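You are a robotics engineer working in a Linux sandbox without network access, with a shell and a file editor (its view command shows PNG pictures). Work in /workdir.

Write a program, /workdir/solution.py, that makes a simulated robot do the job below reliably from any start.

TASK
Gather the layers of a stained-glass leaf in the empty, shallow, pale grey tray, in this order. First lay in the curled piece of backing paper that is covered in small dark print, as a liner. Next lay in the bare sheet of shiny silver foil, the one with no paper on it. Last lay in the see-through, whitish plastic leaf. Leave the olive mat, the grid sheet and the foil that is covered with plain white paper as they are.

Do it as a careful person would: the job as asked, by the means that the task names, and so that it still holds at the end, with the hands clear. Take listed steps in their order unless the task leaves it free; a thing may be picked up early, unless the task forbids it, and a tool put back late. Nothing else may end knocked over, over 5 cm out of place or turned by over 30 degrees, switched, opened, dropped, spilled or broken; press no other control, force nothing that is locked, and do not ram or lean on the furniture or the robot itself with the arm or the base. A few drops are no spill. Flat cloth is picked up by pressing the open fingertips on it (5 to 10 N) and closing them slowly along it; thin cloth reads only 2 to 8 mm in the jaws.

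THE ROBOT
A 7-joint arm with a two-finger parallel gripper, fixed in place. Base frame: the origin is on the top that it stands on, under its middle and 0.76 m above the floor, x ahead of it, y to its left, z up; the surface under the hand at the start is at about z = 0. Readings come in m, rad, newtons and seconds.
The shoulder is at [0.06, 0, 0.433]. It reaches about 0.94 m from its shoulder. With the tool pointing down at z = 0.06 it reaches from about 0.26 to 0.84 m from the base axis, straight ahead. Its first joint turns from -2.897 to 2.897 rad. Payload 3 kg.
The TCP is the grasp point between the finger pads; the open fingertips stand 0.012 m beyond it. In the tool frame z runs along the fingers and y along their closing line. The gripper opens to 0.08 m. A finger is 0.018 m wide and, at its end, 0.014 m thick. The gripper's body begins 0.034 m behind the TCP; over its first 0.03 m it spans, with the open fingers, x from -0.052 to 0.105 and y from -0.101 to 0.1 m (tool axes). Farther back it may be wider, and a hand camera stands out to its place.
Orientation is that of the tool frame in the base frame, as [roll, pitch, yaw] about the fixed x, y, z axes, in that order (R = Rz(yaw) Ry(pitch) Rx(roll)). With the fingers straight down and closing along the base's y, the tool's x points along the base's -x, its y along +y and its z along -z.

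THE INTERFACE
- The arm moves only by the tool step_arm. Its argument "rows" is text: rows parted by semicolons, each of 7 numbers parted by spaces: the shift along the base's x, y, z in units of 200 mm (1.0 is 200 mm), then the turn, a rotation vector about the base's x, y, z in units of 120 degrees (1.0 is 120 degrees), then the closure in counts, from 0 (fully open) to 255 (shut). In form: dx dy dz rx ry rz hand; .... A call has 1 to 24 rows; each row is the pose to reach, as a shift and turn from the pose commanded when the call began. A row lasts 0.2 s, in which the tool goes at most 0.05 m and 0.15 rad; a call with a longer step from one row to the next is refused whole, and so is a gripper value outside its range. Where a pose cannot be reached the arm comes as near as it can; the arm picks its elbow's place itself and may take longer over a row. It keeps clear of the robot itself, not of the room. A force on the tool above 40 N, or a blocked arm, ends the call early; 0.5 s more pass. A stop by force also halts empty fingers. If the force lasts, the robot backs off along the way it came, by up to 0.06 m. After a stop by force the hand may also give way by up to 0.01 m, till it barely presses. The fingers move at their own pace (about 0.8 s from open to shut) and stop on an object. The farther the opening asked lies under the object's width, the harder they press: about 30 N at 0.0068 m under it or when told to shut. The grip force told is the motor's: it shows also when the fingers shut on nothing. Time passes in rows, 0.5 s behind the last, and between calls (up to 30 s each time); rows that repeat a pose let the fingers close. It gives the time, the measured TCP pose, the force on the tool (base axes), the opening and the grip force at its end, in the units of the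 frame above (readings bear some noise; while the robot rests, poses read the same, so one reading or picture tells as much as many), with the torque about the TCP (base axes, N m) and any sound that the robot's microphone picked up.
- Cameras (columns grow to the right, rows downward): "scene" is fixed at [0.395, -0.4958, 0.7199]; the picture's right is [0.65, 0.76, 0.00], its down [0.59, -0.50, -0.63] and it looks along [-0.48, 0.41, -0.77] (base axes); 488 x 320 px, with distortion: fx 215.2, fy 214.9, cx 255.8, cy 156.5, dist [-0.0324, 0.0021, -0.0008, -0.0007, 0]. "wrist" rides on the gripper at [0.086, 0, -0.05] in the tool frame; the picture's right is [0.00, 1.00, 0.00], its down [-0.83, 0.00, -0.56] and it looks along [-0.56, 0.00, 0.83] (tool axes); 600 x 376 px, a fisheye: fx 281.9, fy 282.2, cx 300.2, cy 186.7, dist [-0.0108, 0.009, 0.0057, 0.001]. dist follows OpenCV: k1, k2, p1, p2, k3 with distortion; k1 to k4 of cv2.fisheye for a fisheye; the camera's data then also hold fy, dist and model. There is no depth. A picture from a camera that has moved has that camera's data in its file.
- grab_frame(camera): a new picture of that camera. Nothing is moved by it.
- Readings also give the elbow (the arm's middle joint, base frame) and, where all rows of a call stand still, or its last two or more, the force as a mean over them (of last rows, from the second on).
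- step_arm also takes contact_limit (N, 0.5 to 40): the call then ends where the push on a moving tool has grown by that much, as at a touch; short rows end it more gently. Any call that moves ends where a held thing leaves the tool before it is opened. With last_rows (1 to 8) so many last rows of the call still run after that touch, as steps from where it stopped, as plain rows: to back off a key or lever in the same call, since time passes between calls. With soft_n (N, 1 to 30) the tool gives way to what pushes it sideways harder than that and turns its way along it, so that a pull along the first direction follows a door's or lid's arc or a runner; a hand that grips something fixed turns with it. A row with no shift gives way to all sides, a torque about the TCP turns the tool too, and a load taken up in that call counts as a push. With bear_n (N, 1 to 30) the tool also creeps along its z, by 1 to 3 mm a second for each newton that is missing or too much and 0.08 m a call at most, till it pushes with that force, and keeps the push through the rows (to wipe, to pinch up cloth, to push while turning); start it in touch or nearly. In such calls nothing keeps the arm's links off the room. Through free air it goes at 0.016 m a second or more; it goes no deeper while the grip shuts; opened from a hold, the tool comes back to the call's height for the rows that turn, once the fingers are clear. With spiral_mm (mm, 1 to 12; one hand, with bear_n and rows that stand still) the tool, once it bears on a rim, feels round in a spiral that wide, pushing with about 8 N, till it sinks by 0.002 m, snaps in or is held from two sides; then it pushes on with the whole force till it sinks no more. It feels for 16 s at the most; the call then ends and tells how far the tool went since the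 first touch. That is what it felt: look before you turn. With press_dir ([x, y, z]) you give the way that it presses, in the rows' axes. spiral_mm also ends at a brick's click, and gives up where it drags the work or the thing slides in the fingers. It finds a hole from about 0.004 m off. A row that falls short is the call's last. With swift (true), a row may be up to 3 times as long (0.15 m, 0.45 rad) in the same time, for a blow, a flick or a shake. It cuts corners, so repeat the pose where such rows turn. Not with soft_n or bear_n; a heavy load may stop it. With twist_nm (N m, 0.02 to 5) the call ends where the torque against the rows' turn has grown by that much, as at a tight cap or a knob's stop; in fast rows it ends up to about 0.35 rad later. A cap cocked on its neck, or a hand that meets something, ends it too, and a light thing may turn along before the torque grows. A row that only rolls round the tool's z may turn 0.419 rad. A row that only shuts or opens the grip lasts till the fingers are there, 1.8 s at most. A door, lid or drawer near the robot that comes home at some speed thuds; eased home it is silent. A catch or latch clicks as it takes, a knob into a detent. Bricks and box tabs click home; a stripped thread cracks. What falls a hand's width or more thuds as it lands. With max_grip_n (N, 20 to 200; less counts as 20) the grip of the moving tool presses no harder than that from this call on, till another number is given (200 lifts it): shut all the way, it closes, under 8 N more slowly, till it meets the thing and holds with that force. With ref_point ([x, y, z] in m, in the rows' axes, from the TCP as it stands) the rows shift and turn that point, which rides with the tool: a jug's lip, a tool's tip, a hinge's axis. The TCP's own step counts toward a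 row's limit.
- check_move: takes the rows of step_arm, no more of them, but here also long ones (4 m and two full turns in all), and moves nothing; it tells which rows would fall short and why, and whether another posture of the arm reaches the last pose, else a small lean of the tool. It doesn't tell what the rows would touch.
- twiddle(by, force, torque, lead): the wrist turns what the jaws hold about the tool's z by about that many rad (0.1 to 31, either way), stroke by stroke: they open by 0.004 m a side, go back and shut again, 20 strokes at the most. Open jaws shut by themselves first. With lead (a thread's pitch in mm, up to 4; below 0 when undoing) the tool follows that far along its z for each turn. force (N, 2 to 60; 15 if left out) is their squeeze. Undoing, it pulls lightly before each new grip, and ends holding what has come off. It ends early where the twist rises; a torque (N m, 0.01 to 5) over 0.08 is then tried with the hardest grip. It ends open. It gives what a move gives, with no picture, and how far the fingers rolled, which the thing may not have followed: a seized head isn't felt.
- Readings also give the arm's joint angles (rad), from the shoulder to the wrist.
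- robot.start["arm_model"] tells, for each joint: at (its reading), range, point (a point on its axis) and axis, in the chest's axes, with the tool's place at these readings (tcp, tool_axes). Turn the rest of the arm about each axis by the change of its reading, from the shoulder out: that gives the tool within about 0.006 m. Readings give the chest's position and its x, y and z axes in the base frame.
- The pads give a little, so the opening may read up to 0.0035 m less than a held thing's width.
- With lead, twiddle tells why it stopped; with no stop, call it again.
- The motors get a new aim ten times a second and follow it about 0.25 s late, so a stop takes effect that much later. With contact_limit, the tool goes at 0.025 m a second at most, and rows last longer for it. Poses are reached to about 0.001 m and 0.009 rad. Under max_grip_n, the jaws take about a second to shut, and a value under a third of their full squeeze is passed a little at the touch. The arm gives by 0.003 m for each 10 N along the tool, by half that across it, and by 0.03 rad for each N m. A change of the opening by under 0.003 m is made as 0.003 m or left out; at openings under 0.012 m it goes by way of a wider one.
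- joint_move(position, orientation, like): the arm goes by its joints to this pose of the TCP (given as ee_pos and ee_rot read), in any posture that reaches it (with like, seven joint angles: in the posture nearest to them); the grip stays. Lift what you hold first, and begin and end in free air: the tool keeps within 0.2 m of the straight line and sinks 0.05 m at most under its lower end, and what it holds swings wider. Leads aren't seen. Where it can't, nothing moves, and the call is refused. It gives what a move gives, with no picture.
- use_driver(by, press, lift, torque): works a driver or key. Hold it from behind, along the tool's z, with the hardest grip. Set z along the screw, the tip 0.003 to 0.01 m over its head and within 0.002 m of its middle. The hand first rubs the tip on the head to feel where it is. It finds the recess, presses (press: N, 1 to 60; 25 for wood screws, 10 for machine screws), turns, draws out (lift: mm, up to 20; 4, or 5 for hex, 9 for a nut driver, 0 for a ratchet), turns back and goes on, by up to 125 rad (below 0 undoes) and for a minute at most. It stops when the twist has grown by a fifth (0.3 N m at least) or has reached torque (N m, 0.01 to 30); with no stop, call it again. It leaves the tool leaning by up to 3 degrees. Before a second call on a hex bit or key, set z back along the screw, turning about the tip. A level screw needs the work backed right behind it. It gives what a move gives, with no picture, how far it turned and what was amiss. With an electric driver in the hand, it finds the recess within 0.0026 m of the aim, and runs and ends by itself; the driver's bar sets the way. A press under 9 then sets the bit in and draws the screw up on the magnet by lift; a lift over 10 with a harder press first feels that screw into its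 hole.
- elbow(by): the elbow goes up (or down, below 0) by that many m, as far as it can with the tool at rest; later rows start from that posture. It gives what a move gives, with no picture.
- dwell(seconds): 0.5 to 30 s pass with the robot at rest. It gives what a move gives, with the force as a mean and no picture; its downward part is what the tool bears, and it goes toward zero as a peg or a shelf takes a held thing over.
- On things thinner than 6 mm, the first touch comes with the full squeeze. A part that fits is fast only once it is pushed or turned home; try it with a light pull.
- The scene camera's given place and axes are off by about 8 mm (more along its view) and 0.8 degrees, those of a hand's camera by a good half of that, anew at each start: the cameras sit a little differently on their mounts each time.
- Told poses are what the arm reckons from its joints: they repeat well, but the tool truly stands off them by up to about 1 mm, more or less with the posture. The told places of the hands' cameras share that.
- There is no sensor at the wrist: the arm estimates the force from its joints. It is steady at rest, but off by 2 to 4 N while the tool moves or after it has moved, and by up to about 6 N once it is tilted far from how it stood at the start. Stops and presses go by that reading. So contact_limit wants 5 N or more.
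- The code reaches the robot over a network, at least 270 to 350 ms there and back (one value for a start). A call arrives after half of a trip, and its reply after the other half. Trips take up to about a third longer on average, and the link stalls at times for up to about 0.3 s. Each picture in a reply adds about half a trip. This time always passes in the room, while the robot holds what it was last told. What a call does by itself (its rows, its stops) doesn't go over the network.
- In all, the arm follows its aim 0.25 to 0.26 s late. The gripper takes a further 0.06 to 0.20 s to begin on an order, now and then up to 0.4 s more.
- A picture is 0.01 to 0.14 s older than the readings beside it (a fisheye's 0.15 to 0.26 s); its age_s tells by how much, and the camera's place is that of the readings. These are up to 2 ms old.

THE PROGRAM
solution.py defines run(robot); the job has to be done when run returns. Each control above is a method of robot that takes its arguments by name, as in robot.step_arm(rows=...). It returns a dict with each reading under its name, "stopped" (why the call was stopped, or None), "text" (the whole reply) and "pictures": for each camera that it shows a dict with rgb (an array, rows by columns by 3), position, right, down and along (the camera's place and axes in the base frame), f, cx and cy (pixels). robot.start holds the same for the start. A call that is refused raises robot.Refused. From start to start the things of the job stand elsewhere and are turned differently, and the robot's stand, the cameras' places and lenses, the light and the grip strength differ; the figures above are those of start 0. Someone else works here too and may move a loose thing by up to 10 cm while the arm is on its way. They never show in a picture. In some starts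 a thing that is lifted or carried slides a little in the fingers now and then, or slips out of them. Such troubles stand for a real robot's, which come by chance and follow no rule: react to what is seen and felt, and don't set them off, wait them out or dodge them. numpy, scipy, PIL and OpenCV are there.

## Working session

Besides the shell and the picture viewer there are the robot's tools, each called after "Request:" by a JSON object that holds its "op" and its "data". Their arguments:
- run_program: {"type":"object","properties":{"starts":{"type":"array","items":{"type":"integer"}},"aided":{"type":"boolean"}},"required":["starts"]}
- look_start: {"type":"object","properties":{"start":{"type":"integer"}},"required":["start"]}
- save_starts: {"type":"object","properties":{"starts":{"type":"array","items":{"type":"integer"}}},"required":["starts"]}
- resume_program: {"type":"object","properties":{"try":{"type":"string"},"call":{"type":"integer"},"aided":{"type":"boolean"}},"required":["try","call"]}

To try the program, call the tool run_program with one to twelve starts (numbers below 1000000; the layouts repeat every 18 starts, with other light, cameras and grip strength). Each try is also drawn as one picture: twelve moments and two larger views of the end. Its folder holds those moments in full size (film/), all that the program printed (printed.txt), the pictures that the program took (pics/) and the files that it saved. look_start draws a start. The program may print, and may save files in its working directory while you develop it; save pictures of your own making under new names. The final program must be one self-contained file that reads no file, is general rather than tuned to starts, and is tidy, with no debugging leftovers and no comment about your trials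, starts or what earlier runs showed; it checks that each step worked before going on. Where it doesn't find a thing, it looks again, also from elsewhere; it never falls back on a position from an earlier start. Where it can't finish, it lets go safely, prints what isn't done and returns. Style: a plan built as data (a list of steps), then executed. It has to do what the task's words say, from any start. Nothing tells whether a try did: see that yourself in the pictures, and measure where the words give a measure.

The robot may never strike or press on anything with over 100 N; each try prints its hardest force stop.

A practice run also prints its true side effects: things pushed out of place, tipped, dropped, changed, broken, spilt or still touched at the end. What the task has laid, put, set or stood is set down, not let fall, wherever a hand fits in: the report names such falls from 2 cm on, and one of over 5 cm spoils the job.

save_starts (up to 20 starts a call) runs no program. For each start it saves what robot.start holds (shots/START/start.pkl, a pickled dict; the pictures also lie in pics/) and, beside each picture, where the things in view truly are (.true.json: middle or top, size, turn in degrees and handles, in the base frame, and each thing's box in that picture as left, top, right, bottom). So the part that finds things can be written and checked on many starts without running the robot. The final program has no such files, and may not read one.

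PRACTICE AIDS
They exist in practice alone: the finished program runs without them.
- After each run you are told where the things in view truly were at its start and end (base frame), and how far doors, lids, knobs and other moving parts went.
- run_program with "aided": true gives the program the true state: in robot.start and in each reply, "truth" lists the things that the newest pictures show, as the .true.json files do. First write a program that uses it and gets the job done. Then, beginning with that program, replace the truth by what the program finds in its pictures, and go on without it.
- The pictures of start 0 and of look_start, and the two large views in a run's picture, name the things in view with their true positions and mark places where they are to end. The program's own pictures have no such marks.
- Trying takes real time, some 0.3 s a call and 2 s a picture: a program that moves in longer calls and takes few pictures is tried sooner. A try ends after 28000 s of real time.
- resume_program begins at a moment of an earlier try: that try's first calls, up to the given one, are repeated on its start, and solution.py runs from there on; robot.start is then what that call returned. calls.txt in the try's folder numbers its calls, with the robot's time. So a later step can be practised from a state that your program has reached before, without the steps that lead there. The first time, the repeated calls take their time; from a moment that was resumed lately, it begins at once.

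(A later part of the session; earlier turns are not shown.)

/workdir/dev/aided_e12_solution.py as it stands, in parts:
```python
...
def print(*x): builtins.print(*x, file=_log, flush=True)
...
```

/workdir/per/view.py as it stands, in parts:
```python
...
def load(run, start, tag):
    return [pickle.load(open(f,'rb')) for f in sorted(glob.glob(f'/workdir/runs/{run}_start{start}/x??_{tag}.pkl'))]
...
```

Request:
{"op": "resume_program", "data": {"try": "024_start137", "call": 1}}

```text
start 137: the program ran to its end; ended at 11 s after 4 calls; force stops 0; side effects: none; picture: runs/025_start137/film.png
truly, at the start (base frame, m): printed backing paper middle [0.298, 0.165, 0.004], its own corners [[0.289, 0.118, 0.01], [0.357, 0.119, 0.001], [0.356, 0.213, 0.0], [0.287, 0.212, 0.01]], 77% lying open; marker tray middle [0.225, 0.525, 0.011], turned 102.0 degrees; flat foil piece middle [0.58, 0.1, 0.0], its own corners [[0.514, 0.045, 0.0], [0.653, 0.055, 0.0], [0.646, 0.155, 0.0], [0.507, 0.145, 0.0]], 100% lying open; uncolored acetate leaf middle [0.135, 0.402, 0.0], its own corners [[0.101, 0.393, 0.0], [0.145, 0.367, 0.0], [0.164, 0.41, 0.0], [0.127, 0.436, 0.0]], 100% lying open; pencil middle [-0.07, 0.4, 0.004], turned 80.0 degrees; embossing folder cover middle [-0.3, 0.422, 0.049], turned to -0.0 degrees (shut 0.0, open 99.0); press bed middle [-0.3, 0.425, 0.04], slid to 0.0 (shut 0.0, open 0.23); eraser middle [-0.12, 0.285, 0.006], turned 15.0 degrees; glue stick middle [-0.12, 0.61, 0.049], turned 0.0 degrees; glue bottle middle [-0.05, 0.6, 0.088], turned 0.0 degrees; press roller middle [-0.415, 0.425, 0.071], turned to 0.0 degrees (shut 0.0, open 360.0); press crank middle [-0.415, 0.299, 0.103], turned to 0.0 degrees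 (shut 0.0, open 360.0); tape dispenser middle [-0.27, 0.595, 0.036], turned 0.0 degrees; embossing press middle [-0.415, 0.425, 0.059], turned 0.0 degrees; pen pot middle [0.05, 0.585, 0.049], turned 0.0 degrees; cream card middle [-0.105, 0.14, 0.0], its own corners [[-0.05, 0.068, 0.0], [-0.055, 0.216, 0.0], [-0.16, 0.212, 0.0], [-0.155, 0.064, 0.0]], 100% lying open
truly, at the end (base frame, m): printed backing paper middle [0.298, 0.165, 0.004], its own corners [[0.289, 0.118, 0.01], [0.357, 0.119, 0.001], [0.356, 0.213, 0.0], [0.287, 0.212, 0.01]], 77% lying open; marker tray middle [0.225, 0.525, 0.011], turned 102.0 degrees; flat foil piece middle [0.58, 0.1, 0.0], its own corners [[0.514, 0.045, 0.0], [0.653, 0.055, 0.0], [0.646, 0.155, 0.0], [0.507, 0.145, 0.0]], 100% lying open; uncolored acetate leaf middle [0.135, 0.402, 0.0], its own corners [[0.101, 0.393, 0.0], [0.145, 0.367, 0.0], [0.164, 0.41, 0.0], [0.127, 0.436, 0.0]], 100% lying open; bone folder middle [0.263, 0.39, 0.003], turned 8.0 degrees; pen pot middle [0.05, 0.585, 0.049], turned 0.0 degrees; lid middle [0.39, 0.59, 0.066], turned 0.0 degrees; alcohol spray bottle trigger middle [0.469, 0.59, 0.18], turned to -0.0 degrees (shut 0.0, open 20.0); fine tip cap middle [0.397, 0.35, 0.008], turned 28.0 degrees; fine tip cap middle [0.419, 0.385, 0.007], turned 176.0 degrees; grid paper sheet middle [0.198, 0.2, 0.0], its own corners [[-0.018, 0.06, 0.0], [0.414, 0.06, 0.0], [0.414, 0.34, 0.0], [-0.018, 0.34, 0.0]], 100% lying open; marker middle [0.384, 0.274, 0.008], turned 5.0 degrees; white backing paper middle [0.191, 0.195, 0.003], its own corners [[0.13, 0.134, 0.001], [0.221, 0.18, 0.018], [0.257, 0.255, 0.007], [0.11, 0.222, 0.001]], 95% lying open; bead jar middle [0.39, 0.59, 0.034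], turned 0.0 degrees; marker middle [0.413, 0.308, 0.008], turned 176.0 degrees; fine tip cap middle [0.437, 0.386, 0.007], turned 9.0 degrees
truly, parts that move: embossing folder cover turns from 0 (shut) to 99 (open) degrees: -0 at the start, -0 to -0 on the way, -0 at the end; press bed slides from 0 (shut) to 230 (open) mm: 0 at the start, 0 to 0 on the way, 0 at the end; press roller turns from 0 (shut) to 360 (open) degrees: 0 at the start, 0 to 0 on the way, 0 at the end; press crank turns from 0 (shut) to 360 (open) degrees: 0 at the start, 0 to 0 on the way, 0 at the end; alcohol spray bottle trigger turns from 0 (shut) to 20 (open) degrees: -0 at the start, -0 to -0 on the way, -0 at the end
[-0.1494, 0.3942, 0.2704] [0.45, 0.862, 1.581, 2.482, -1.082, 1.033, -3.48] [0.2399, 0.1791, 0.6388]
would fall short: row 3, 4, 5, 6, 7, 8, 9, 10, 11, 12, 13, 14 (row 3: joint 2, 7 at its end (1 is at the shoulder); short by 0.025 m and 0.105 rad; another posture of the arm reaches the last pose)
None clock: 3.8
ee_pos: [-0.099, 0.3975, 0.2702]
ee_rot: [-3.138, 0.0, -2.92]
wrist_force: [-1.0, -0.5, -0.3]
ft_torque: [-0.02, -0.02, -0.02]
gripper_width: 0.08
gripper_force: 0.0
joint angles: [0.37, 1.723, 1.714, 2.498, -1.546, 1.778, -3.644]
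elbow: [0.323, 0.1899, 0.397]
out of reach, approached as far as the arm can: row 3 (row 3: joint 2, 7 at its end (1 is at the shoulder); short by 0.025 m and 0.105 rad)
joints allow a turn about the tool's z of: [5.585, 0.0]
chest position: [-0.0001, -0.0,  [0.37, 1.723, 1.714, 2.498, -1.546, 1.778, -3.644]
None clock: 10.7
ee_pos: [0.2002, 0.4198, 0.2704]
ee_rot: [-3.142, 0.0, -1.571]
wrist_force: [-0.3, -1.1, -0.2]
ft_torque: [0.12, 0.11, -0.13]
gripper_width: 0.08
gripper_force: 0.0
joint angles: [0.93, -0.031, 0.321, 2.583, 0.016, 0.588, -0.333]
elbow: [0.0799, 0.0711, 0.751]
chest position: [-0.0001, -0.0, 0.4328]
chest axes: [[1.0, 0.0, 0.0], [0.0, 1.0, 0.0], [0.0, 0.0, 1.0]]
```

Request:
{"op": "save_starts", "data": {"starts": [200,201,202,203,204,205,206,207,208,209,210,211,212,213,214,215,216,217,218,219]}}

```text
shots/200: start.pkl, pics/000_scene.true.json, pics/000_wrist.true.json
shots/201: start.pkl, pics/000_scene.true.json, pics/000_wrist.true.json
shots/202: start.pkl, pics/000_scene.true.json, pics/000_wrist.true.json
shots/203: start.pkl, pics/000_scene.true.json, pics/000_wrist.true.json
shots/204: start.pkl, pics/000_scene.true.json, pics/000_wrist.true.json
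shots/205: start.pkl, pics/000_scene.true.json, pics/000_wrist.true.json
shots/206: start.pkl, pics/000_scene.true.json, pics/000_wrist.true.json
shots/207: start.pkl, pics/000_scene.true.json, pics/000_wrist.true.json
shots/208: start.pkl, pics/000_scene.true.json, pics/000_wrist.true.json
shots/209: start.pkl, pics/000_scene.true.json, pics/000_wrist.true.json
shots/210: start.pkl, pics/000_scene.true.json, pics/000_wrist.true.json
shots/211: start.pkl, pics/000_scene.true.json, pics/000_wrist.true.json
shots/212: start.pkl, pics/000_scene.true.json, pics/000_wrist.true.json
shots/213: start.pkl, pics/000_scene.true.json, pics/000_wrist.true.json
shots/214: start.pkl, pics/000_scene.true.json, pics/000_wrist.true.json
shots/215: start.pkl, pics/000_scene.true.json, pics/000_wrist.true.json
shots/216: start.pkl, pics/000_scene.true.json, pics/000_wrist.true.json
shots/217: start.pkl, pics/000_scene.true.json, pics/000_wrist.true.json
shots/218: start.pkl, pics/000_scene.true.json, pics/000_wrist.true.json
shots/219: start.pkl, pics/000_scene.true.json, pics/000_wrist.true.json
```

Request:
{"op": "save_starts", "data": {"starts": [220,221,222,223,224,225,226,227,228,229,230,231,232,233,234,235,236,237,238,239]}}

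```text
shots/220: start.pkl, pics/000_scene.true.json, pics/000_wrist.true.json
shots/221: start.pkl, pics/000_scene.true.json, pics/000_wrist.true.json
shots/222: start.pkl, pics/000_scene.true.json, pics/000_wrist.true.json
shots/223: start.pkl, pics/000_scene.true.json, pics/000_wrist.true.json
shots/224: start.pkl, pics/000_scene.true.json, pics/000_wrist.true.json
shots/225: start.pkl, pics/000_scene.true.json, pics/000_wrist.true.json
shots/226: start.pkl, pics/000_scene.true.json, pics/000_wrist.true.json
shots/227: start.pkl, pics/000_scene.true.json, pics/000_wrist.true.json
shots/228: start.pkl, pics/000_scene.true.json, pics/000_wrist.true.json
shots/229: start.pkl, pics/000_scene.true.json, pics/000_wrist.true.json
shots/230: start.pkl, pics/000_scene.true.json, pics/000_wrist.true.json
shots/231: start.pkl, pics/000_scene.true.json, pics/000_wrist.true.json
shots/232: start.pkl, pics/000_scene.true.json, pics/000_wrist.true.json
shots/233: start.pkl, pics/000_scene.true.json, pics/000_wrist.true.json
shots/234: start.pkl, pics/000_scene.true.json, pics/000_wrist.true.json
shots/235: start.pkl, pics/000_scene.true.json, pics/000_wrist.true.json
shots/236: start.pkl, pics/000_scene.true.json, pics/000_wrist.true.json
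shots/237: start.pkl, pics/000_scene.true.json, pics/000_wrist.true.json
shots/238: start.pkl, pics/000_scene.true.json, pics/000_wrist.true.json
shots/239: start.pkl, pics/000_scene.true.json, pics/000_wrist.true.json
```

```bash
cd /workdir; python - <<'E'
import pickle,numpy as np,glob
from scipy.spatial.transform import Rotation
for i in range(200,240):
    s=pickle.load(open(f'shots/{i}/start.pkl','rb')); e=Rotation.from_euler('xyz',s['ee_rot']).as_euler('ZXY',degrees=True)
    print(i,i%18,*np.round(s['ee_pos'],2),round(e[0]),'|',*np.round(s['joint angles'],1))
E
```

```text
200 2 0.38 0.25 0.21 0 | 0.7 0.0 0.0 2.7 -0.0 0.4 0.7
201 3 -0.19 0.47 0.28 0 | 2.3 0.2 -0.2 2.3 0.1 0.7 2.0
202 4 0.27 0.42 0.28 0 | 1.1 0.0 0.0 2.5 -0.0 0.6 1.1
203 5 0.26 0.43 0.28 0 | 1.1 0.0 0.0 2.5 0.0 0.6 1.1
204 6 0.23 0.51 0.21 0 | 1.2 0.3 0.0 2.3 -0.0 0.5 1.3
205 7 0.34 0.35 0.28 0 | 0.9 -0.1 0.0 2.6 0.0 0.6 0.9
206 8 0.36 0.27 0.24 0 | 0.7 -0.0 0.0 2.7 0.0 0.5 0.7
207 9 0.02 0.48 0.24 0 | 2.0 0.2 -0.4 2.5 0.1 0.5 1.6
208 10 0.49 0.27 0.26 0 | 0.5 0.2 0.0 2.4 -0.0 0.6 0.6
209 11 0.34 0.34 0.27 0 | 0.9 -0.0 0.0 2.6 0.0 0.6 0.9
210 12 -0.1 0.52 0.21 0 | 2.3 0.4 -0.4 2.2 0.3 0.6 1.7
211 13 0.31 0.4 0.23 0 | 1.0 0.1 0.0 2.5 -0.0 0.5 1.0
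212 14 0.15 0.42 0.2 0 | 1.3 0.1 0.0 2.6 -0.0 0.4 1.4
213 15 0.31 0.36 0.2 0 | 1.0 0.1 -0.0 2.6 0.0 0.4 0.9
214 16 -0.17 0.51 0.27 0 | 2.3 0.3 -0.3 2.2 0.1 0.7 1.9
215 17 -0.15 0.51 0.21 0 | 2.3 0.4 -0.3 2.2 0.2 0.6 1.8
216 0 0.1 0.42 0.24 0 | 1.5 0.0 0.0 2.7 0.0 0.5 1.5
217 1 0.12 0.43 0.22 0 | 1.5 0.1 -0.0 2.6 0.0 0.4 1.4
218 2 0.13 0.46 0.26 0 | 1.4 0.0 0.0 2.5 0.0 0.6 1.4
219 3 0.24 0.43 0.23 0 | 1.2 0.1 0.0 2.5 -0.0 0.5 1.2
220 4 0.1 0.53 0.28 0 | 1.5 0.2 -0.0 2.3 0.0 0.7 1.5
221 5 0.32 0.4 0.22 0 | 0.9 0.2 0.1 2.5 -0.0 0.5 1.0
222 6 0.26 0.35 0.3 0 | 1.0 -0.2 0.0 2.7 0.0 0.6 1.0
223 7 -0.03 0.54 0.26 0 | 2.2 0.3 -0.4 2.2 0.2 0.7 1.6
224 8 0.33 0.35 0.22 0 | 0.9 0.1 0.0 2.6 -0.0 0.4 0.9
225 9 0.49 0.2 0.27 0 | 0.4 0.1 0.0 2.5 0.0 0.6 0.4
226 10 0.05 0.47 0.29 0 | 1.6 0.0 0.0 2.5 0.0 0.7 1.6
227 11 0.16 0.53 0.2 0 | 1.4 0.4 -0.0 2.3 0.0 0.5 1.4
228 12 -0.09 0.32 0.27 0 | 0.8 -0.8 1.3 2.8 1.0 1.0 1.3
229 13 -0.05 0.41 0.3 0 | 1.0 -0.3 0.9 2.6 0.3 0.7 1.6
230 14 -0.16 0.49 0.25 0 | 2.3 0.3 -0.3 2.3 0.1 0.6 1.9
231 15 -0.06 0.41 0.29 0 | 1.1 -0.2 0.8 2.6 0.2 0.7 1.7
232 16 0.1 0.44 0.21 0 | 1.5 0.1 -0.0 2.6 0.0 0.4 1.5
233 17 0.5 0.24 0.26 0 | 0.5 0.1 0.0 2.4 -0.0 0.6 0.5
234 0 -0.15 0.49 0.24 0 | 2.3 0.3 -0.3 2.3 0.1 0.6 1.9
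235 1 -0.18 0.43 0.26 0 | 0.7 0.9 1.5 2.3 -1.1 1.1 -3.5
236 2 0.12 0.39 0.29 0 | 1.4 -0.2 0.0 2.7 0.0 0.6 1.4
237 3 -0.16 0.36 0.28 0 | 0.4 1.0 1.7 2.5 -1.2 1.2 -3.4
238 4 0.48 0.24 0.23 0 | 0.5 0.1 0.0 2.5 -0.0 0.5 0.5
239 5 -0.12 0.47 0.22 0 | 2.3 0.3 -0.3 2.4 0.2 0.5 1.8
```

```bash
cd /workdir; ls; ls src dev runs; wc -l src/*.py; cat dev/b.sh
```

```text
__pycache__
dev
per
pics
runs
shots
solution.py
src
start0
dev:
aided_e12_solution.py
b.sh
common.py
e1.py
e10.py
e11.py
e12.py
e2.py
e3.py
e4.py
e5.py
e6.py
e7.py
e8.py
e9.py
geo.py
lib.py
mk.sh
mont.py
probe1.py
probe2.py
spy.py
tw1.py
tw2.py
tw3.py

runs:
002_start16
003_start7
004_start7
005_start10
005_start15
005_start2
005_start6
005_start7
005_start9
006_start10
006_start15
006_start2
006_start6
006_start7
006_start9
007_start10
007_start15
007_start2
007_start6
007_start7
007_start9
008_start0
008_start10
008_start14
008_start15
008_start2
008_start3
008_start4
008_start5
008_start6
008_start7
008_start8
008_start9
009_start13
009_start14
009_start15
009_start17
009_start2
009_start4
010_start18
010_start19
010_start20
010_start21
010_start22
010_start23
010_start24
010_start25
011_start22
012_start22
013_start20
013_start23
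014_start20
014_start23
014_start27
015_start16
015_start22
015_start34
015_start4
015_start40
015_start52
016_start22
016_start26
016_start28
016_start29
016_start30
016_start31
016_start34
016_start35
017_start0
017_start1
017_start2
017_start3
017_start4
017_start5
017_start6
017_start7
017_start8
018_start1
018_start10
018_start13
018_start2
018_start3
018_start5
018_start9
019_start108
019_start109
019_start110
019_start111
019_start112
019_start113
019_start114
019_start115
019_start124
020_start113
021_start113
022_start116
022_start117
022_start118
022_start119
022_start120
022_start126
022_start129
022_start132
023_start118
024_start121
024_start122
024_start123
024_start125
024_start137
024_start150
025_start137

src:
a_head.py
b_geo.py
b_geo2.py
c_find.py
d_hand.py
e_layers.py
f_plan.py
   37 src/a_head.py
  146 src/b_geo.py
   52 src/b_geo2.py
  192 src/c_find.py
  199 src/d_hand.py
  248 src/e_layers.py
   64 src/f_plan.py
  938 total
#!/bin/bash
cd /workdir; cat src/*.py "$@" > solution.py; python -m py_compile solution.py && python -m pyflakes solution.py 2>/dev/null; wc -l solution.py
```

```bash
cd /workdir; cat src/a_head.py src/d_hand.py
```

```text
"""Lay the printed backing paper, the bare foil and the clear leaf into the tray, in that order.

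Everything is found in pictures of the wrist camera, redrawn as charts seen from straight above.
Lengths are in metres and angles in degrees. The hand always points down; its yaw is the direction
in which its camera looks, and its jaws close across that direction.
"""
import itertools
from collections import Counter, namedtuple
from contextlib import suppress
from dataclasses import dataclass

import cv2
import numpy as np
from scipy.optimize import least_squares
from scipy.spatial.transform import Rotation

# The things.
TRAY_SIZE, TRAY_INSIDE, TRAY_HEIGHT = (0.19, 0.18), (0.176, 0.176), 0.022
PRINT_SIZE, CURL_WIDTH, CURL_HEIGHT = (0.068, 0.094), 0.033, 0.009
FOIL_SIZE = (0.14, 0.10)
LEAF_RADIUS = 0.033

# The robot.
OPEN = 0.08
FINGERTIP = 0.012                     # how far the fingertips stand below the TCP
SHOULDER = np.array([0.06, 0.0])
REACH = (0.27, 0.7)                   # from the shoulder's axis, with the hand raised to look
AHEAD = 90.0                          # the yaw that looks across the table

# Where the hand goes to look over the table, with its yaw.
SURVEY_HEIGHT, TRAY_VIEW_HEIGHT = 0.27, 0.17
LOOKOUTS = [((0.20, 0.42), 90), ((0.36, 0.22), 150), ((0.42, 0.10), 90), ((0.45, 0.15), 20),
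            ((0.55, 0.00), 90), ((0.50, 0.32), 70), ((0.28, 0.40), 130), ((0.05, 0.38), 90)]

RETRIES = 5                           # for each thing


# ---------------------------------------------------------------- the arm and its camera

class Setback(Exception):
    """A step did not work."""


class Hand:
    """The gripper, moved to whole poses. `aim` is its commanded x, y, z, yaw and opening."""

    def __init__(self, robot):
        self.robot, self.reading, self.roll = robot, robot.start, 0.0
        self.aim = np.array([0.0, 0.0, 0.0, AHEAD, self.reading["gripper_width"]])
        self.adopt()

    def adopt(self):
        """Go on from the measured pose."""
        self.turn = Rotation.from_euler("xyz", self.reading["ee_rot"])
        yaw = self.turn.as_euler("ZXY", degrees=True)[0]
        self.aim[:4] = *self.reading["ee_pos"], nearest_turn(yaw, self.aim[3], 360)

    def pose(self):
        return Pose(self.aim[:2].copy(), self.aim[3])

    def height(self):
        return self.reading["ee_pos"][2]

    def turn_for(self, yaw):
        return Rotation.from_euler("ZXY", [yaw, self.roll, 180], degrees=True)

    def rows(self, aims):
        lines = []
        for *place, yaw, opening in aims:
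            shift = (place - self.aim[:3]) / 0.2
            turn = (self.turn_for(yaw) * self.turn.inv()).as_rotvec(degrees=True) / 120
            counts = round(255 * np.clip(1 - opening / OPEN, 0, 1))
            lines.append(" ".join(f"{value:.5f}" for value in (*shift, *turn)) + f" {counts}")
        return "; ".join(lines)

    def reaches(self, pose, heights):
        aims = [[*pose.centre, z, pose.angle, self.aim[4]] for z in heights]
        return "would fall short" not in self.robot.check_move(rows=self.rows(aims))

    def send(self, aims, options):
        self.reading = self.robot.step_arm(rows=self.rows(aims), **options)
        jaws_moved = aims[-1][4] != self.aim[4]
        self.aim, self.turn = aims[-1].copy(), self.turn_for(aims[-1][3])
        done = not self.reading["stopped"] and "out of reach" not in self.reading["text"]
        if not done or "bear_n" in options:
            self.adopt()
        if not done and jaws_moved:
            self.aim[4] = self.reading["gripper_width"]
        return done

    def move(self, xy=(None, None), z=None, yaw=None, opening=None, step=0.04, rows=1, **options):
        """Go straight there, in at least so many rows. Tells whether the arm got through."""
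        goal = np.array([now if new is None else new for now, new in zip(self.aim, (*xy, z, yaw, opening))])
        way = goal - self.aim
        count = int(np.ceil(max(rows, np.linalg.norm(way[:3]) / step, abs(way[3]) / 6.5)))
        aims = np.linspace(self.aim, goal, count + 1)[1:]
        return all(self.send(aims[first:first + 24], options) for first in range(0, count, 24))

    def go(self, *goal, **options):
        """A move that has to get through."""
        if not self.move(*goal, **options):
            raise Setback(self.reading["stopped"] or "the place is out of reach")

    def persist(self, *goal, **options):
        """A small move on the table, taken up again where the jolt of a fingertip or a sheet stops it."""
        if not any(self.move(*goal, **options) for _ in range(3)):
            self.go(*goal, **options)

    def lower(self, z):
        """Go straight down, gently enough to stop on whatever may be in the way. A late touch is eased off."""
        if self.move(z=z, step=0.005, contact_limit=10):
            return
        if self.height() > z + 0.004:
            raise Setback(self.reading["stopped"] or "the place is out of reach")
        self.go(z=self.height() + 0.001)

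    def press(self, give):
        """Set the fingertips on what lies just under them, so that the arm gives by that much."""
        for _ in range(8):
            if abs(self.height() - give - self.aim[2]) < 0.0005:
                return
            self.move(z=self.height() - give, step=0.002)
        raise Setback("the fingertips do not come to rest")

    def stroke(self, give, *goal, **options):
        """Move with the fingertips pressed on a sheet, pressing anew where a jolt stops the arm."""
        for _ in range(4):
            self.press(give)
            if self.move(*goal, **options):
                return
        raise Setback("the fingertips do not slide")

    def lift_off(self):
        """Leave the table slowly, and go on from the pose that is measured in free air."""
        self.persist(z=self.height() + 0.013, step=0.004)
        self.adopt()
        self.roll = 0.0

    def rise(self, z):
        """Go straight up to at least that height."""
        if self.height() < 0.04:
            self.lift_off()
        self.roll = 0.0
        self.move(z=max(self.aim[2], z), step=0.02)


class Bench:
    """What the robot knows of the table, and how it looks for things there."""

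    def __init__(self, robot):
        self.robot, self.hand = robot, Hand(robot)
        self.mount, self.views = np.zeros(6), []
        self.tray = None

    def look(self, *pose):
        if pose:
            self.hand.go(*pose)
        self.hand.move()
        return View(self.robot.grab_frame(camera="wrist")["pictures"]["wrist"], self.mount)

    def look_at(self, centre, z, yaw=AHEAD):
        outward = centre - 0.01 * unit(yaw) - SHOULDER
        return self.look(SHOULDER + outward * np.clip(np.linalg.norm(outward), *REACH) / np.linalg.norm(outward), z, yaw)

    def survey(self):
        """Look over the table, and learn from the overlaps how the camera truly sits."""
        self.hand.go(z=SURVEY_HEIGHT, opening=OPEN)
        self.views, self.mount[:] = [], 0.0
        for xy, yaw in LOOKOUTS:
            self.views.append(self.look(xy, SURVEY_HEIGHT, yaw))
            middle = np.mean([view.middle() for view in self.views], axis=0)
            if len(self.views) >= 4 and fit_mount(self.views, self.mount, middle) >= 50:
                return
        raise Setback("the views of the table do not agree")

    def sightings(self, find):
        """Where a thing may be: by the survey, and then by new looks from every lookout."""
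        def search(view):
            return find(view, view.middle(), 0.35)

        yield max(map(search, self.views), key=lambda pose: pose.rating)
        for xy, yaw in LOOKOUTS:
            yield search(self.look(xy, SURVEY_HEIGHT, yaw))

    def locate(self, find, heights, last=None):
        """Find a thing and make sure of it from the given heights. Gives its pose and the last view."""
        yaws = itertools.cycle((AHEAD, AHEAD - 45, AHEAD, AHEAD + 45))
        for pose in itertools.chain([last] if last else [], self.sightings(find)):
            if pose.rating < 1:
                continue
            yaw = next(yaws)
            for z in heights:
                view = self.look_at(pose.centre, z, yaw)
                pose = find(view, pose.centre, 0.12)
                if pose.rating < 1:
                    self.hand.go(z=heights[0])
                    break
            else:
                return pose, view
        raise Setback("it is nowhere to be seen")

    def sight_tray(self):
        tray = next((pose for pose in self.sightings(find_tray) if pose.rating >= 1.3), None)
        if not tray:
            raise Setback("it is nowhere to be seen")
        self.note_tray(tray)

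    def locate_tray(self):
        """Look down into the tray. Gives that view."""
        tray, view = self.locate(find_tray, [TRAY_VIEW_HEIGHT], self.tray)
        self.note_tray(tray)
        return view

    def note_tray(self, tray):
        self.tray = Pose(tray.centre, nearest_turn(tray.angle, self.tray.angle if self.tray else AHEAD, 90), tray.rating)

    def tray_stays(self, view):
        """Whether a view bears out that the tray stands about where it did."""
        tray = find_tray(view, self.tray.centre, 0.12)
        stays = tray.rating > 0.6 and np.linalg.norm(tray.centre - self.tray.centre) < 0.015
        if stays:
            self.note_tray(tray)
        return stays

    def tray_holds(self, pose, size):
        """Whether all of a rectangle lies within the tray."""
        corners = [pose.at(x * size[0], y * size[1]) for x, y in itertools.product((-0.5, 0.5), repeat=2)]
        return bool(self.tray.covers(np.array(corners), TRAY_INSIDE).all())

    def recover(self):
        return self.survey

    def give_up(self):
        """Looking leaves nothing in the hand."""
```

```bash
cd /workdir; cat src/e_layers.py src/f_plan.py
```

```text
# ---------------------------------------------------------------- the layers

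class Layer:
    """A sheet on its way into the tray.

    `pose` is where it was last seen. `grip` is the hand's pose where it took the sheet, for as long
    as the sheet may be in the jaws, and `goal` the hand's pose for laying it in. `spot` is where it
    came to lie, in the tray's axes.
    """

    way_out = np.zeros(2)

    def __init__(self, bench, below=None):
        self.bench, self.hand, self.below = bench, bench.hand, below
        self.pose = self.view = self.grip = self.goal = self.tray = self.spot = None

    def locate(self):
        self.pose, self.view = self.bench.locate(self.find, self.look_heights, self.pose)

    def reach_down(self, grip, opening, z):
        self.hand.go(grip.centre, 0.06, grip.angle, opening)
        self.hand.lower(z)
        self.grip = grip

    def left_behind(self, view):
        return self.find(view, self.pose.centre, 0.1).rating >= 0.5

    def pick_up(self):
        self.grasp()
        self.hand.persist(self.hand.pose().centre + self.way_out, self.carry_height, step=0.02)
        view = self.bench.look()
        if self.left_behind(view) or not self.in_hand(view):
            raise Setback("it did not come along")

    def carry(self):
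        """Bring the sheet over its place, following the tray if that has been moved."""
        for _ in range(4):
            self.goal = self.goal_in(self.bench.tray)
            self.hand.go(self.goal.centre, yaw=self.goal.angle)
            view = self.bench.look(self.goal.centre, self.carry_height)
            if not self.in_hand(view):
                raise Setback("it does not show in the hand")
            if self.bench.tray_stays(view):
                self.goal = self.goal_in(self.bench.tray)
                return
            self.hand.go(z=TRAY_VIEW_HEIGHT)
            self.bench.locate_tray()
        raise Setback("the tray does not stay in sight")

    def set_down(self, pose):
        self.hand.go(pose.centre, yaw=pose.angle, step=0.02)
        self.hand.lower(self.release_height)
        self.release()
        self.grip = None

    def lay(self):
        self.set_down(self.goal)

    def withdraw(self):
        self.hand.rise(0.07)
        self.hand.go(z=max(self.hand.aim[2], 0.1), opening=OPEN)

    def lies_in_tray(self):
        self.withdraw()
        self.view = self.bench.locate_tray()
        self.tray = self.bench.tray
        pose = self.find_in_tray()
        self.spot = self.tray.offset(pose.centre) if pose else None
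        return pose is not None

    def check(self):
        if not self.lies_in_tray():
            self.goal = None
            raise Setback("it does not show there")

    def recover(self):
        """Get clear after a setback, and give the step to go on with. In doubt, the jaws open low down."""
        self.hand.rise(self.carry_height)
        if self.grip:
            view = self.bench.look()
            if not self.left_behind(view):
                if self.in_hand(view):
                    return self.carry
                self.set_down(self.goal or self.grip)
        self.withdraw()
        carried, self.grip, self.goal = self.goal, None, None
        return self.check if carried and self.lies_in_tray() else self.locate

    def give_up(self):
        """Lay the sheet back where it came from."""
        self.hand.rise(self.carry_height)
        if self.grip:
            self.set_down(Pose(self.grip.centre + self.way_out, self.grip.angle))
        self.withdraw()
        self.hand.go(z=TRAY_VIEW_HEIGHT)


class Paper(Layer):
    """The paper is taken by its curl, which stands up from the table."""

    find = staticmethod(find_paper)
    look_heights, carry_height, release_height = (0.18, 0.13), 0.105, 0.021
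    way_out = np.array([0.02, 0.0])
    on_curl = (-0.0465, -0.029)

    def grip_on(self, face):
        return Pose(face.at(*self.on_curl), nearest_turn(face.angle + 90, AHEAD, 180))

    def draw_near(self):
        """Where the curl lies too near the robot, hook one finger behind it and draw the paper out."""
        for _ in range(3):
            if self.hand.reaches(self.grip_on(self.pose), (0.06, 0.019)):
                return
            yaw = self.pose.angle + 158
            hook = Pose(self.pose.at(-0.078, 0.0) - OPEN / 2 * unit(yaw + 90), self.pose.angle)
            self.hand.go(hook.at(0.04, 0.0), 0.07, yaw, OPEN)
            self.hand.go(hook.centre, 0.035, step=0.02)
            self.hand.lower(0.018)
            self.hand.go(hook.at(0.036, -0.004), step=0.005)
            self.hand.go(z=0.04, step=0.01)
            self.locate()
        raise Setback("its curl stays out of reach")

    def grasp(self):
        self.reach_down(self.grip_on(self.pose), 0.055, 0.019)
        self.hand.persist(opening=0.006, rows=12)
        self.hand.lift_off()

    def in_hand(self, view):
        """Print shows just before the pad on whose side the face lay."""
        hand, side = self.hand.pose(), np.sign(self.grip.offset(self.pose.centre)[1])
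        chart = Chart(view, hand.centre, 0.04, self.hand.height() - FINGERTIP, 0.0005, whole=True)
        before_pad = Pose(hand.at(-0.014, 0.012 * side), hand.angle)
        return chart.mean(ground(chart) - chart.light, before_pad, (0.012, 0.022)) > 0.035

    def goal_in(self, tray):
        """The curl goes to the near side, which leaves the flat face for the other layers."""
        face = Pose(tray.at(0.002, -0.002), tray.angle)
        return Pose(face.at(*self.on_curl), nearest_turn(face.angle + self.grip.angle - self.pose.angle, AHEAD, 360))

    def release(self):
        self.hand.persist(opening=0.043, rows=8)

    def find_in_tray(self):
        face = find_paper(self.view, self.tray.centre, 0.08)
        whole = Pose(face.at(-CURL_WIDTH / 2, 0.0), face.angle)
        inside = self.bench.tray_holds(whole, np.add(PRINT_SIZE, (CURL_WIDTH, 0.0)) - 0.02)
        return face if face.rating >= 0.8 and inside else None


class Foil(Layer):
    """The foil is pinched up in a pleat, which is smoothed out again in the tray."""

    find = staticmethod(find_foil)
    look_heights, carry_height, release_height = (0.17, 0.17), 0.1, 0.02

    def grasp(self):
        self.reach_down(Pose(self.pose.centre, nearest_turn(self.pose.angle + 90, AHEAD, 180)), 0.066, 0.015)
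        self.hand.stroke(0.0028, opening=0.0, rows=12)
        self.hand.lift_off()

    def in_hand(self, view):
        """The pleat keeps the jaws from shutting."""
        return 0.0007 < self.hand.reading["gripper_width"] < 0.008

    def goal_in(self, tray):
        """The foil goes on the paper's face, clear of the curl and of the tray's walls."""
        room = np.subtract(TRAY_INSIDE, FOIL_SIZE[::-1]) / 2 - 0.012
        return Pose(tray.at(*np.clip(self.below.spot + [0.016, 0.0], -room, room)), tray.angle)

    def release(self):
        self.hand.persist(z=0.0175)
        self.hand.persist(opening=0.012, rows=2)

    def smooth(self):
        """Press the fingertips on both sides of the pleat and draw them apart."""
        self.hand.move(rows=8, bear_n=9)
        for opening in (0.03, 0.05):
            self.hand.move(opening=opening, rows=5, bear_n=9)

    def find_in_tray(self):
        foil = find_foil_in_tray(self.view, self.tray, self.below.view, self.below.tray)
        return foil if foil.rating >= 1 else None


class Leaf(Layer):
    """One finger stands on the table; the other slides the leaf against it, until it arches between them."""

    look_heights, carry_height, release_height = (0.17, 0.11), 0.065, 0.036

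    def find(self, view, centre, radius):
        return find_leaf(view, centre, radius, self.bench.tray)

    def draw_clear(self):
        """Where the leaf lies against the tray, draw it away under the fingertips."""
        tray, half = self.bench.tray, np.divide(TRAY_SIZE, 2)
        for _ in range(2):
            away = self.pose.centre - tray.at(*np.clip(tray.offset(self.pose.centre), -half, half))
            gap = np.linalg.norm(away) - LEAF_RADIUS
            if gap > 0.006:
                return
            leaf = Pose(self.pose.centre, np.degrees(np.arctan2(away[1], away[0])))
            self.hand.go(leaf.at(0.008, 0.0), 0.06, nearest_turn(leaf.angle, AHEAD, 180), 0.014)
            self.hand.lower(0.015)
            self.hand.stroke(0.0025, leaf.at(0.022 - gap, 0.0), step=0.004)
            self.withdraw()
            self.locate()

    def free_side(self):
        """The direction in which a finger has room on the table beside the leaf."""
        chart = Chart(self.view, self.pose.centre, 0.07)
        taken = cluttered(chart) | self.bench.tray.covers(chart.places(), np.add(TRAY_SIZE, 0.004))

        def hindrance(side):
            finger = Pose(self.pose.centre + (LEAF_RADIUS + 0.01) * unit(side), side)
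            return chart.mean(taken, finger, (0.02, 0.024)) + abs(side) / 500

        return min(range(-90, 91, 15), key=hindrance)

    def grasp(self):
        leaf = Pose(self.pose.centre, self.free_side())
        self.hand.roll = 0.5        # so that the standing finger touches first and the leaf cannot pass under it
        self.reach_down(Pose(leaf.at(0.0055, 0.0), leaf.angle + 90), 0.058, 0.015)
        self.hand.stroke(0.0034, leaf.at(0.0175, 0.0), opening=0.028, rows=5)
        self.hand.lift_off()

    def in_hand(self, view):
        """Veins show somewhere between the pads."""
        hand = self.hand.pose()
        chart = Chart(view, hand.centre, 0.05, self.hand.height(), 0.0005, whole=True)
        lines = veins(chart)
        return any(chart.mean(lines, Pose(hand.at(along, 0.0), hand.angle), (0.012, 0.014)) > 0.03
                   for along in np.arange(-0.012, 0.025, 0.006))

    def goal_in(self, tray):
        """The leaf goes on the middle of the foil."""
        return Pose(tray.at(*self.below.spot), tray.angle)

    def release(self):
        """Lay the leaf down about its hanging edge; then only the finger at its other edge gives way."""
        self.hand.persist(self.hand.pose().at(0.0, -0.01), 0.022, step=0.003)
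        self.hand.persist(self.hand.pose().at(0.0, -0.0125), opening=0.053, rows=8)

    def find_in_tray(self):
        leaf = find_leaf_in_tray(self.view, self.tray, self.below.view, self.below.tray)
        return leaf if leaf.rating >= 1 and self.bench.tray_holds(leaf, (LEAF_RADIUS * 1.4,) * 2) else None


# ---------------------------------------------------------------- the plan

Step = namedtuple("Step", "words owner action")


def build_plan(bench):
    paper = Paper(bench)
    foil = Foil(bench, below=paper)
    leaf = Leaf(bench, below=foil)
    return [
        Step("look over the table", bench, bench.survey),
        Step("find the tray", bench, bench.sight_tray),

        Step("find the printed paper", paper, paper.locate),
        Step("bring the paper within reach", paper, paper.draw_near),
        Step("pick up the paper", paper, paper.pick_up),
        Step("carry the paper to the tray", paper, paper.carry),
        Step("lay the paper in", paper, paper.lay),
        Step("see the paper lie in the tray", paper, paper.check),

        Step("find the bare foil", foil, foil.locate),
        Step("pick up the foil", foil, foil.pick_up),
        Step("carry the foil to the tray", foil, foil.carry),
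        Step("lay the foil in", foil, foil.lay),
        Step("smooth the foil out", foil, foil.smooth),
        Step("see the foil lie in the tray", foil, foil.check),

        Step("find the plastic leaf", leaf, leaf.locate),
        Step("draw the leaf clear of the tray", leaf, leaf.draw_clear),
        Step("pick up the leaf", leaf, leaf.pick_up),
        Step("carry the leaf to the tray", leaf, leaf.carry),
        Step("lay the leaf in", leaf, leaf.lay),
        Step("see the leaf lie in the tray", leaf, leaf.check),
    ]


def execute(plan, troubles):
    """Work through the plan, taking up again after a setback. Gives the steps that are left."""
    actions, setbacks = [step.action for step in plan], Counter()
    index, recovering = 0, False
    while index < len(plan) and setbacks[plan[index].owner] <= RETRIES:
        step = plan[index]
        try:
            if recovering:
                index, recovering = actions.index(step.owner.recover()), False
            else:
                step.action()
                index += 1
        except troubles as trouble:
            print(f"Could not {step.words}: {trouble}")
            setbacks[step.owner] += 1
            recovering = True
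    return plan[index:]


def run(robot):
    bench, troubles = Bench(robot), (Setback, robot.Refused)
    left = execute(build_plan(bench), troubles)
    if not left:
        print("The paper, the foil and the leaf lie in the tray.")
        return
    with suppress(*troubles):
        left[0].owner.give_up()
    print("Not done:", "; ".join(step.words for step in left))
```

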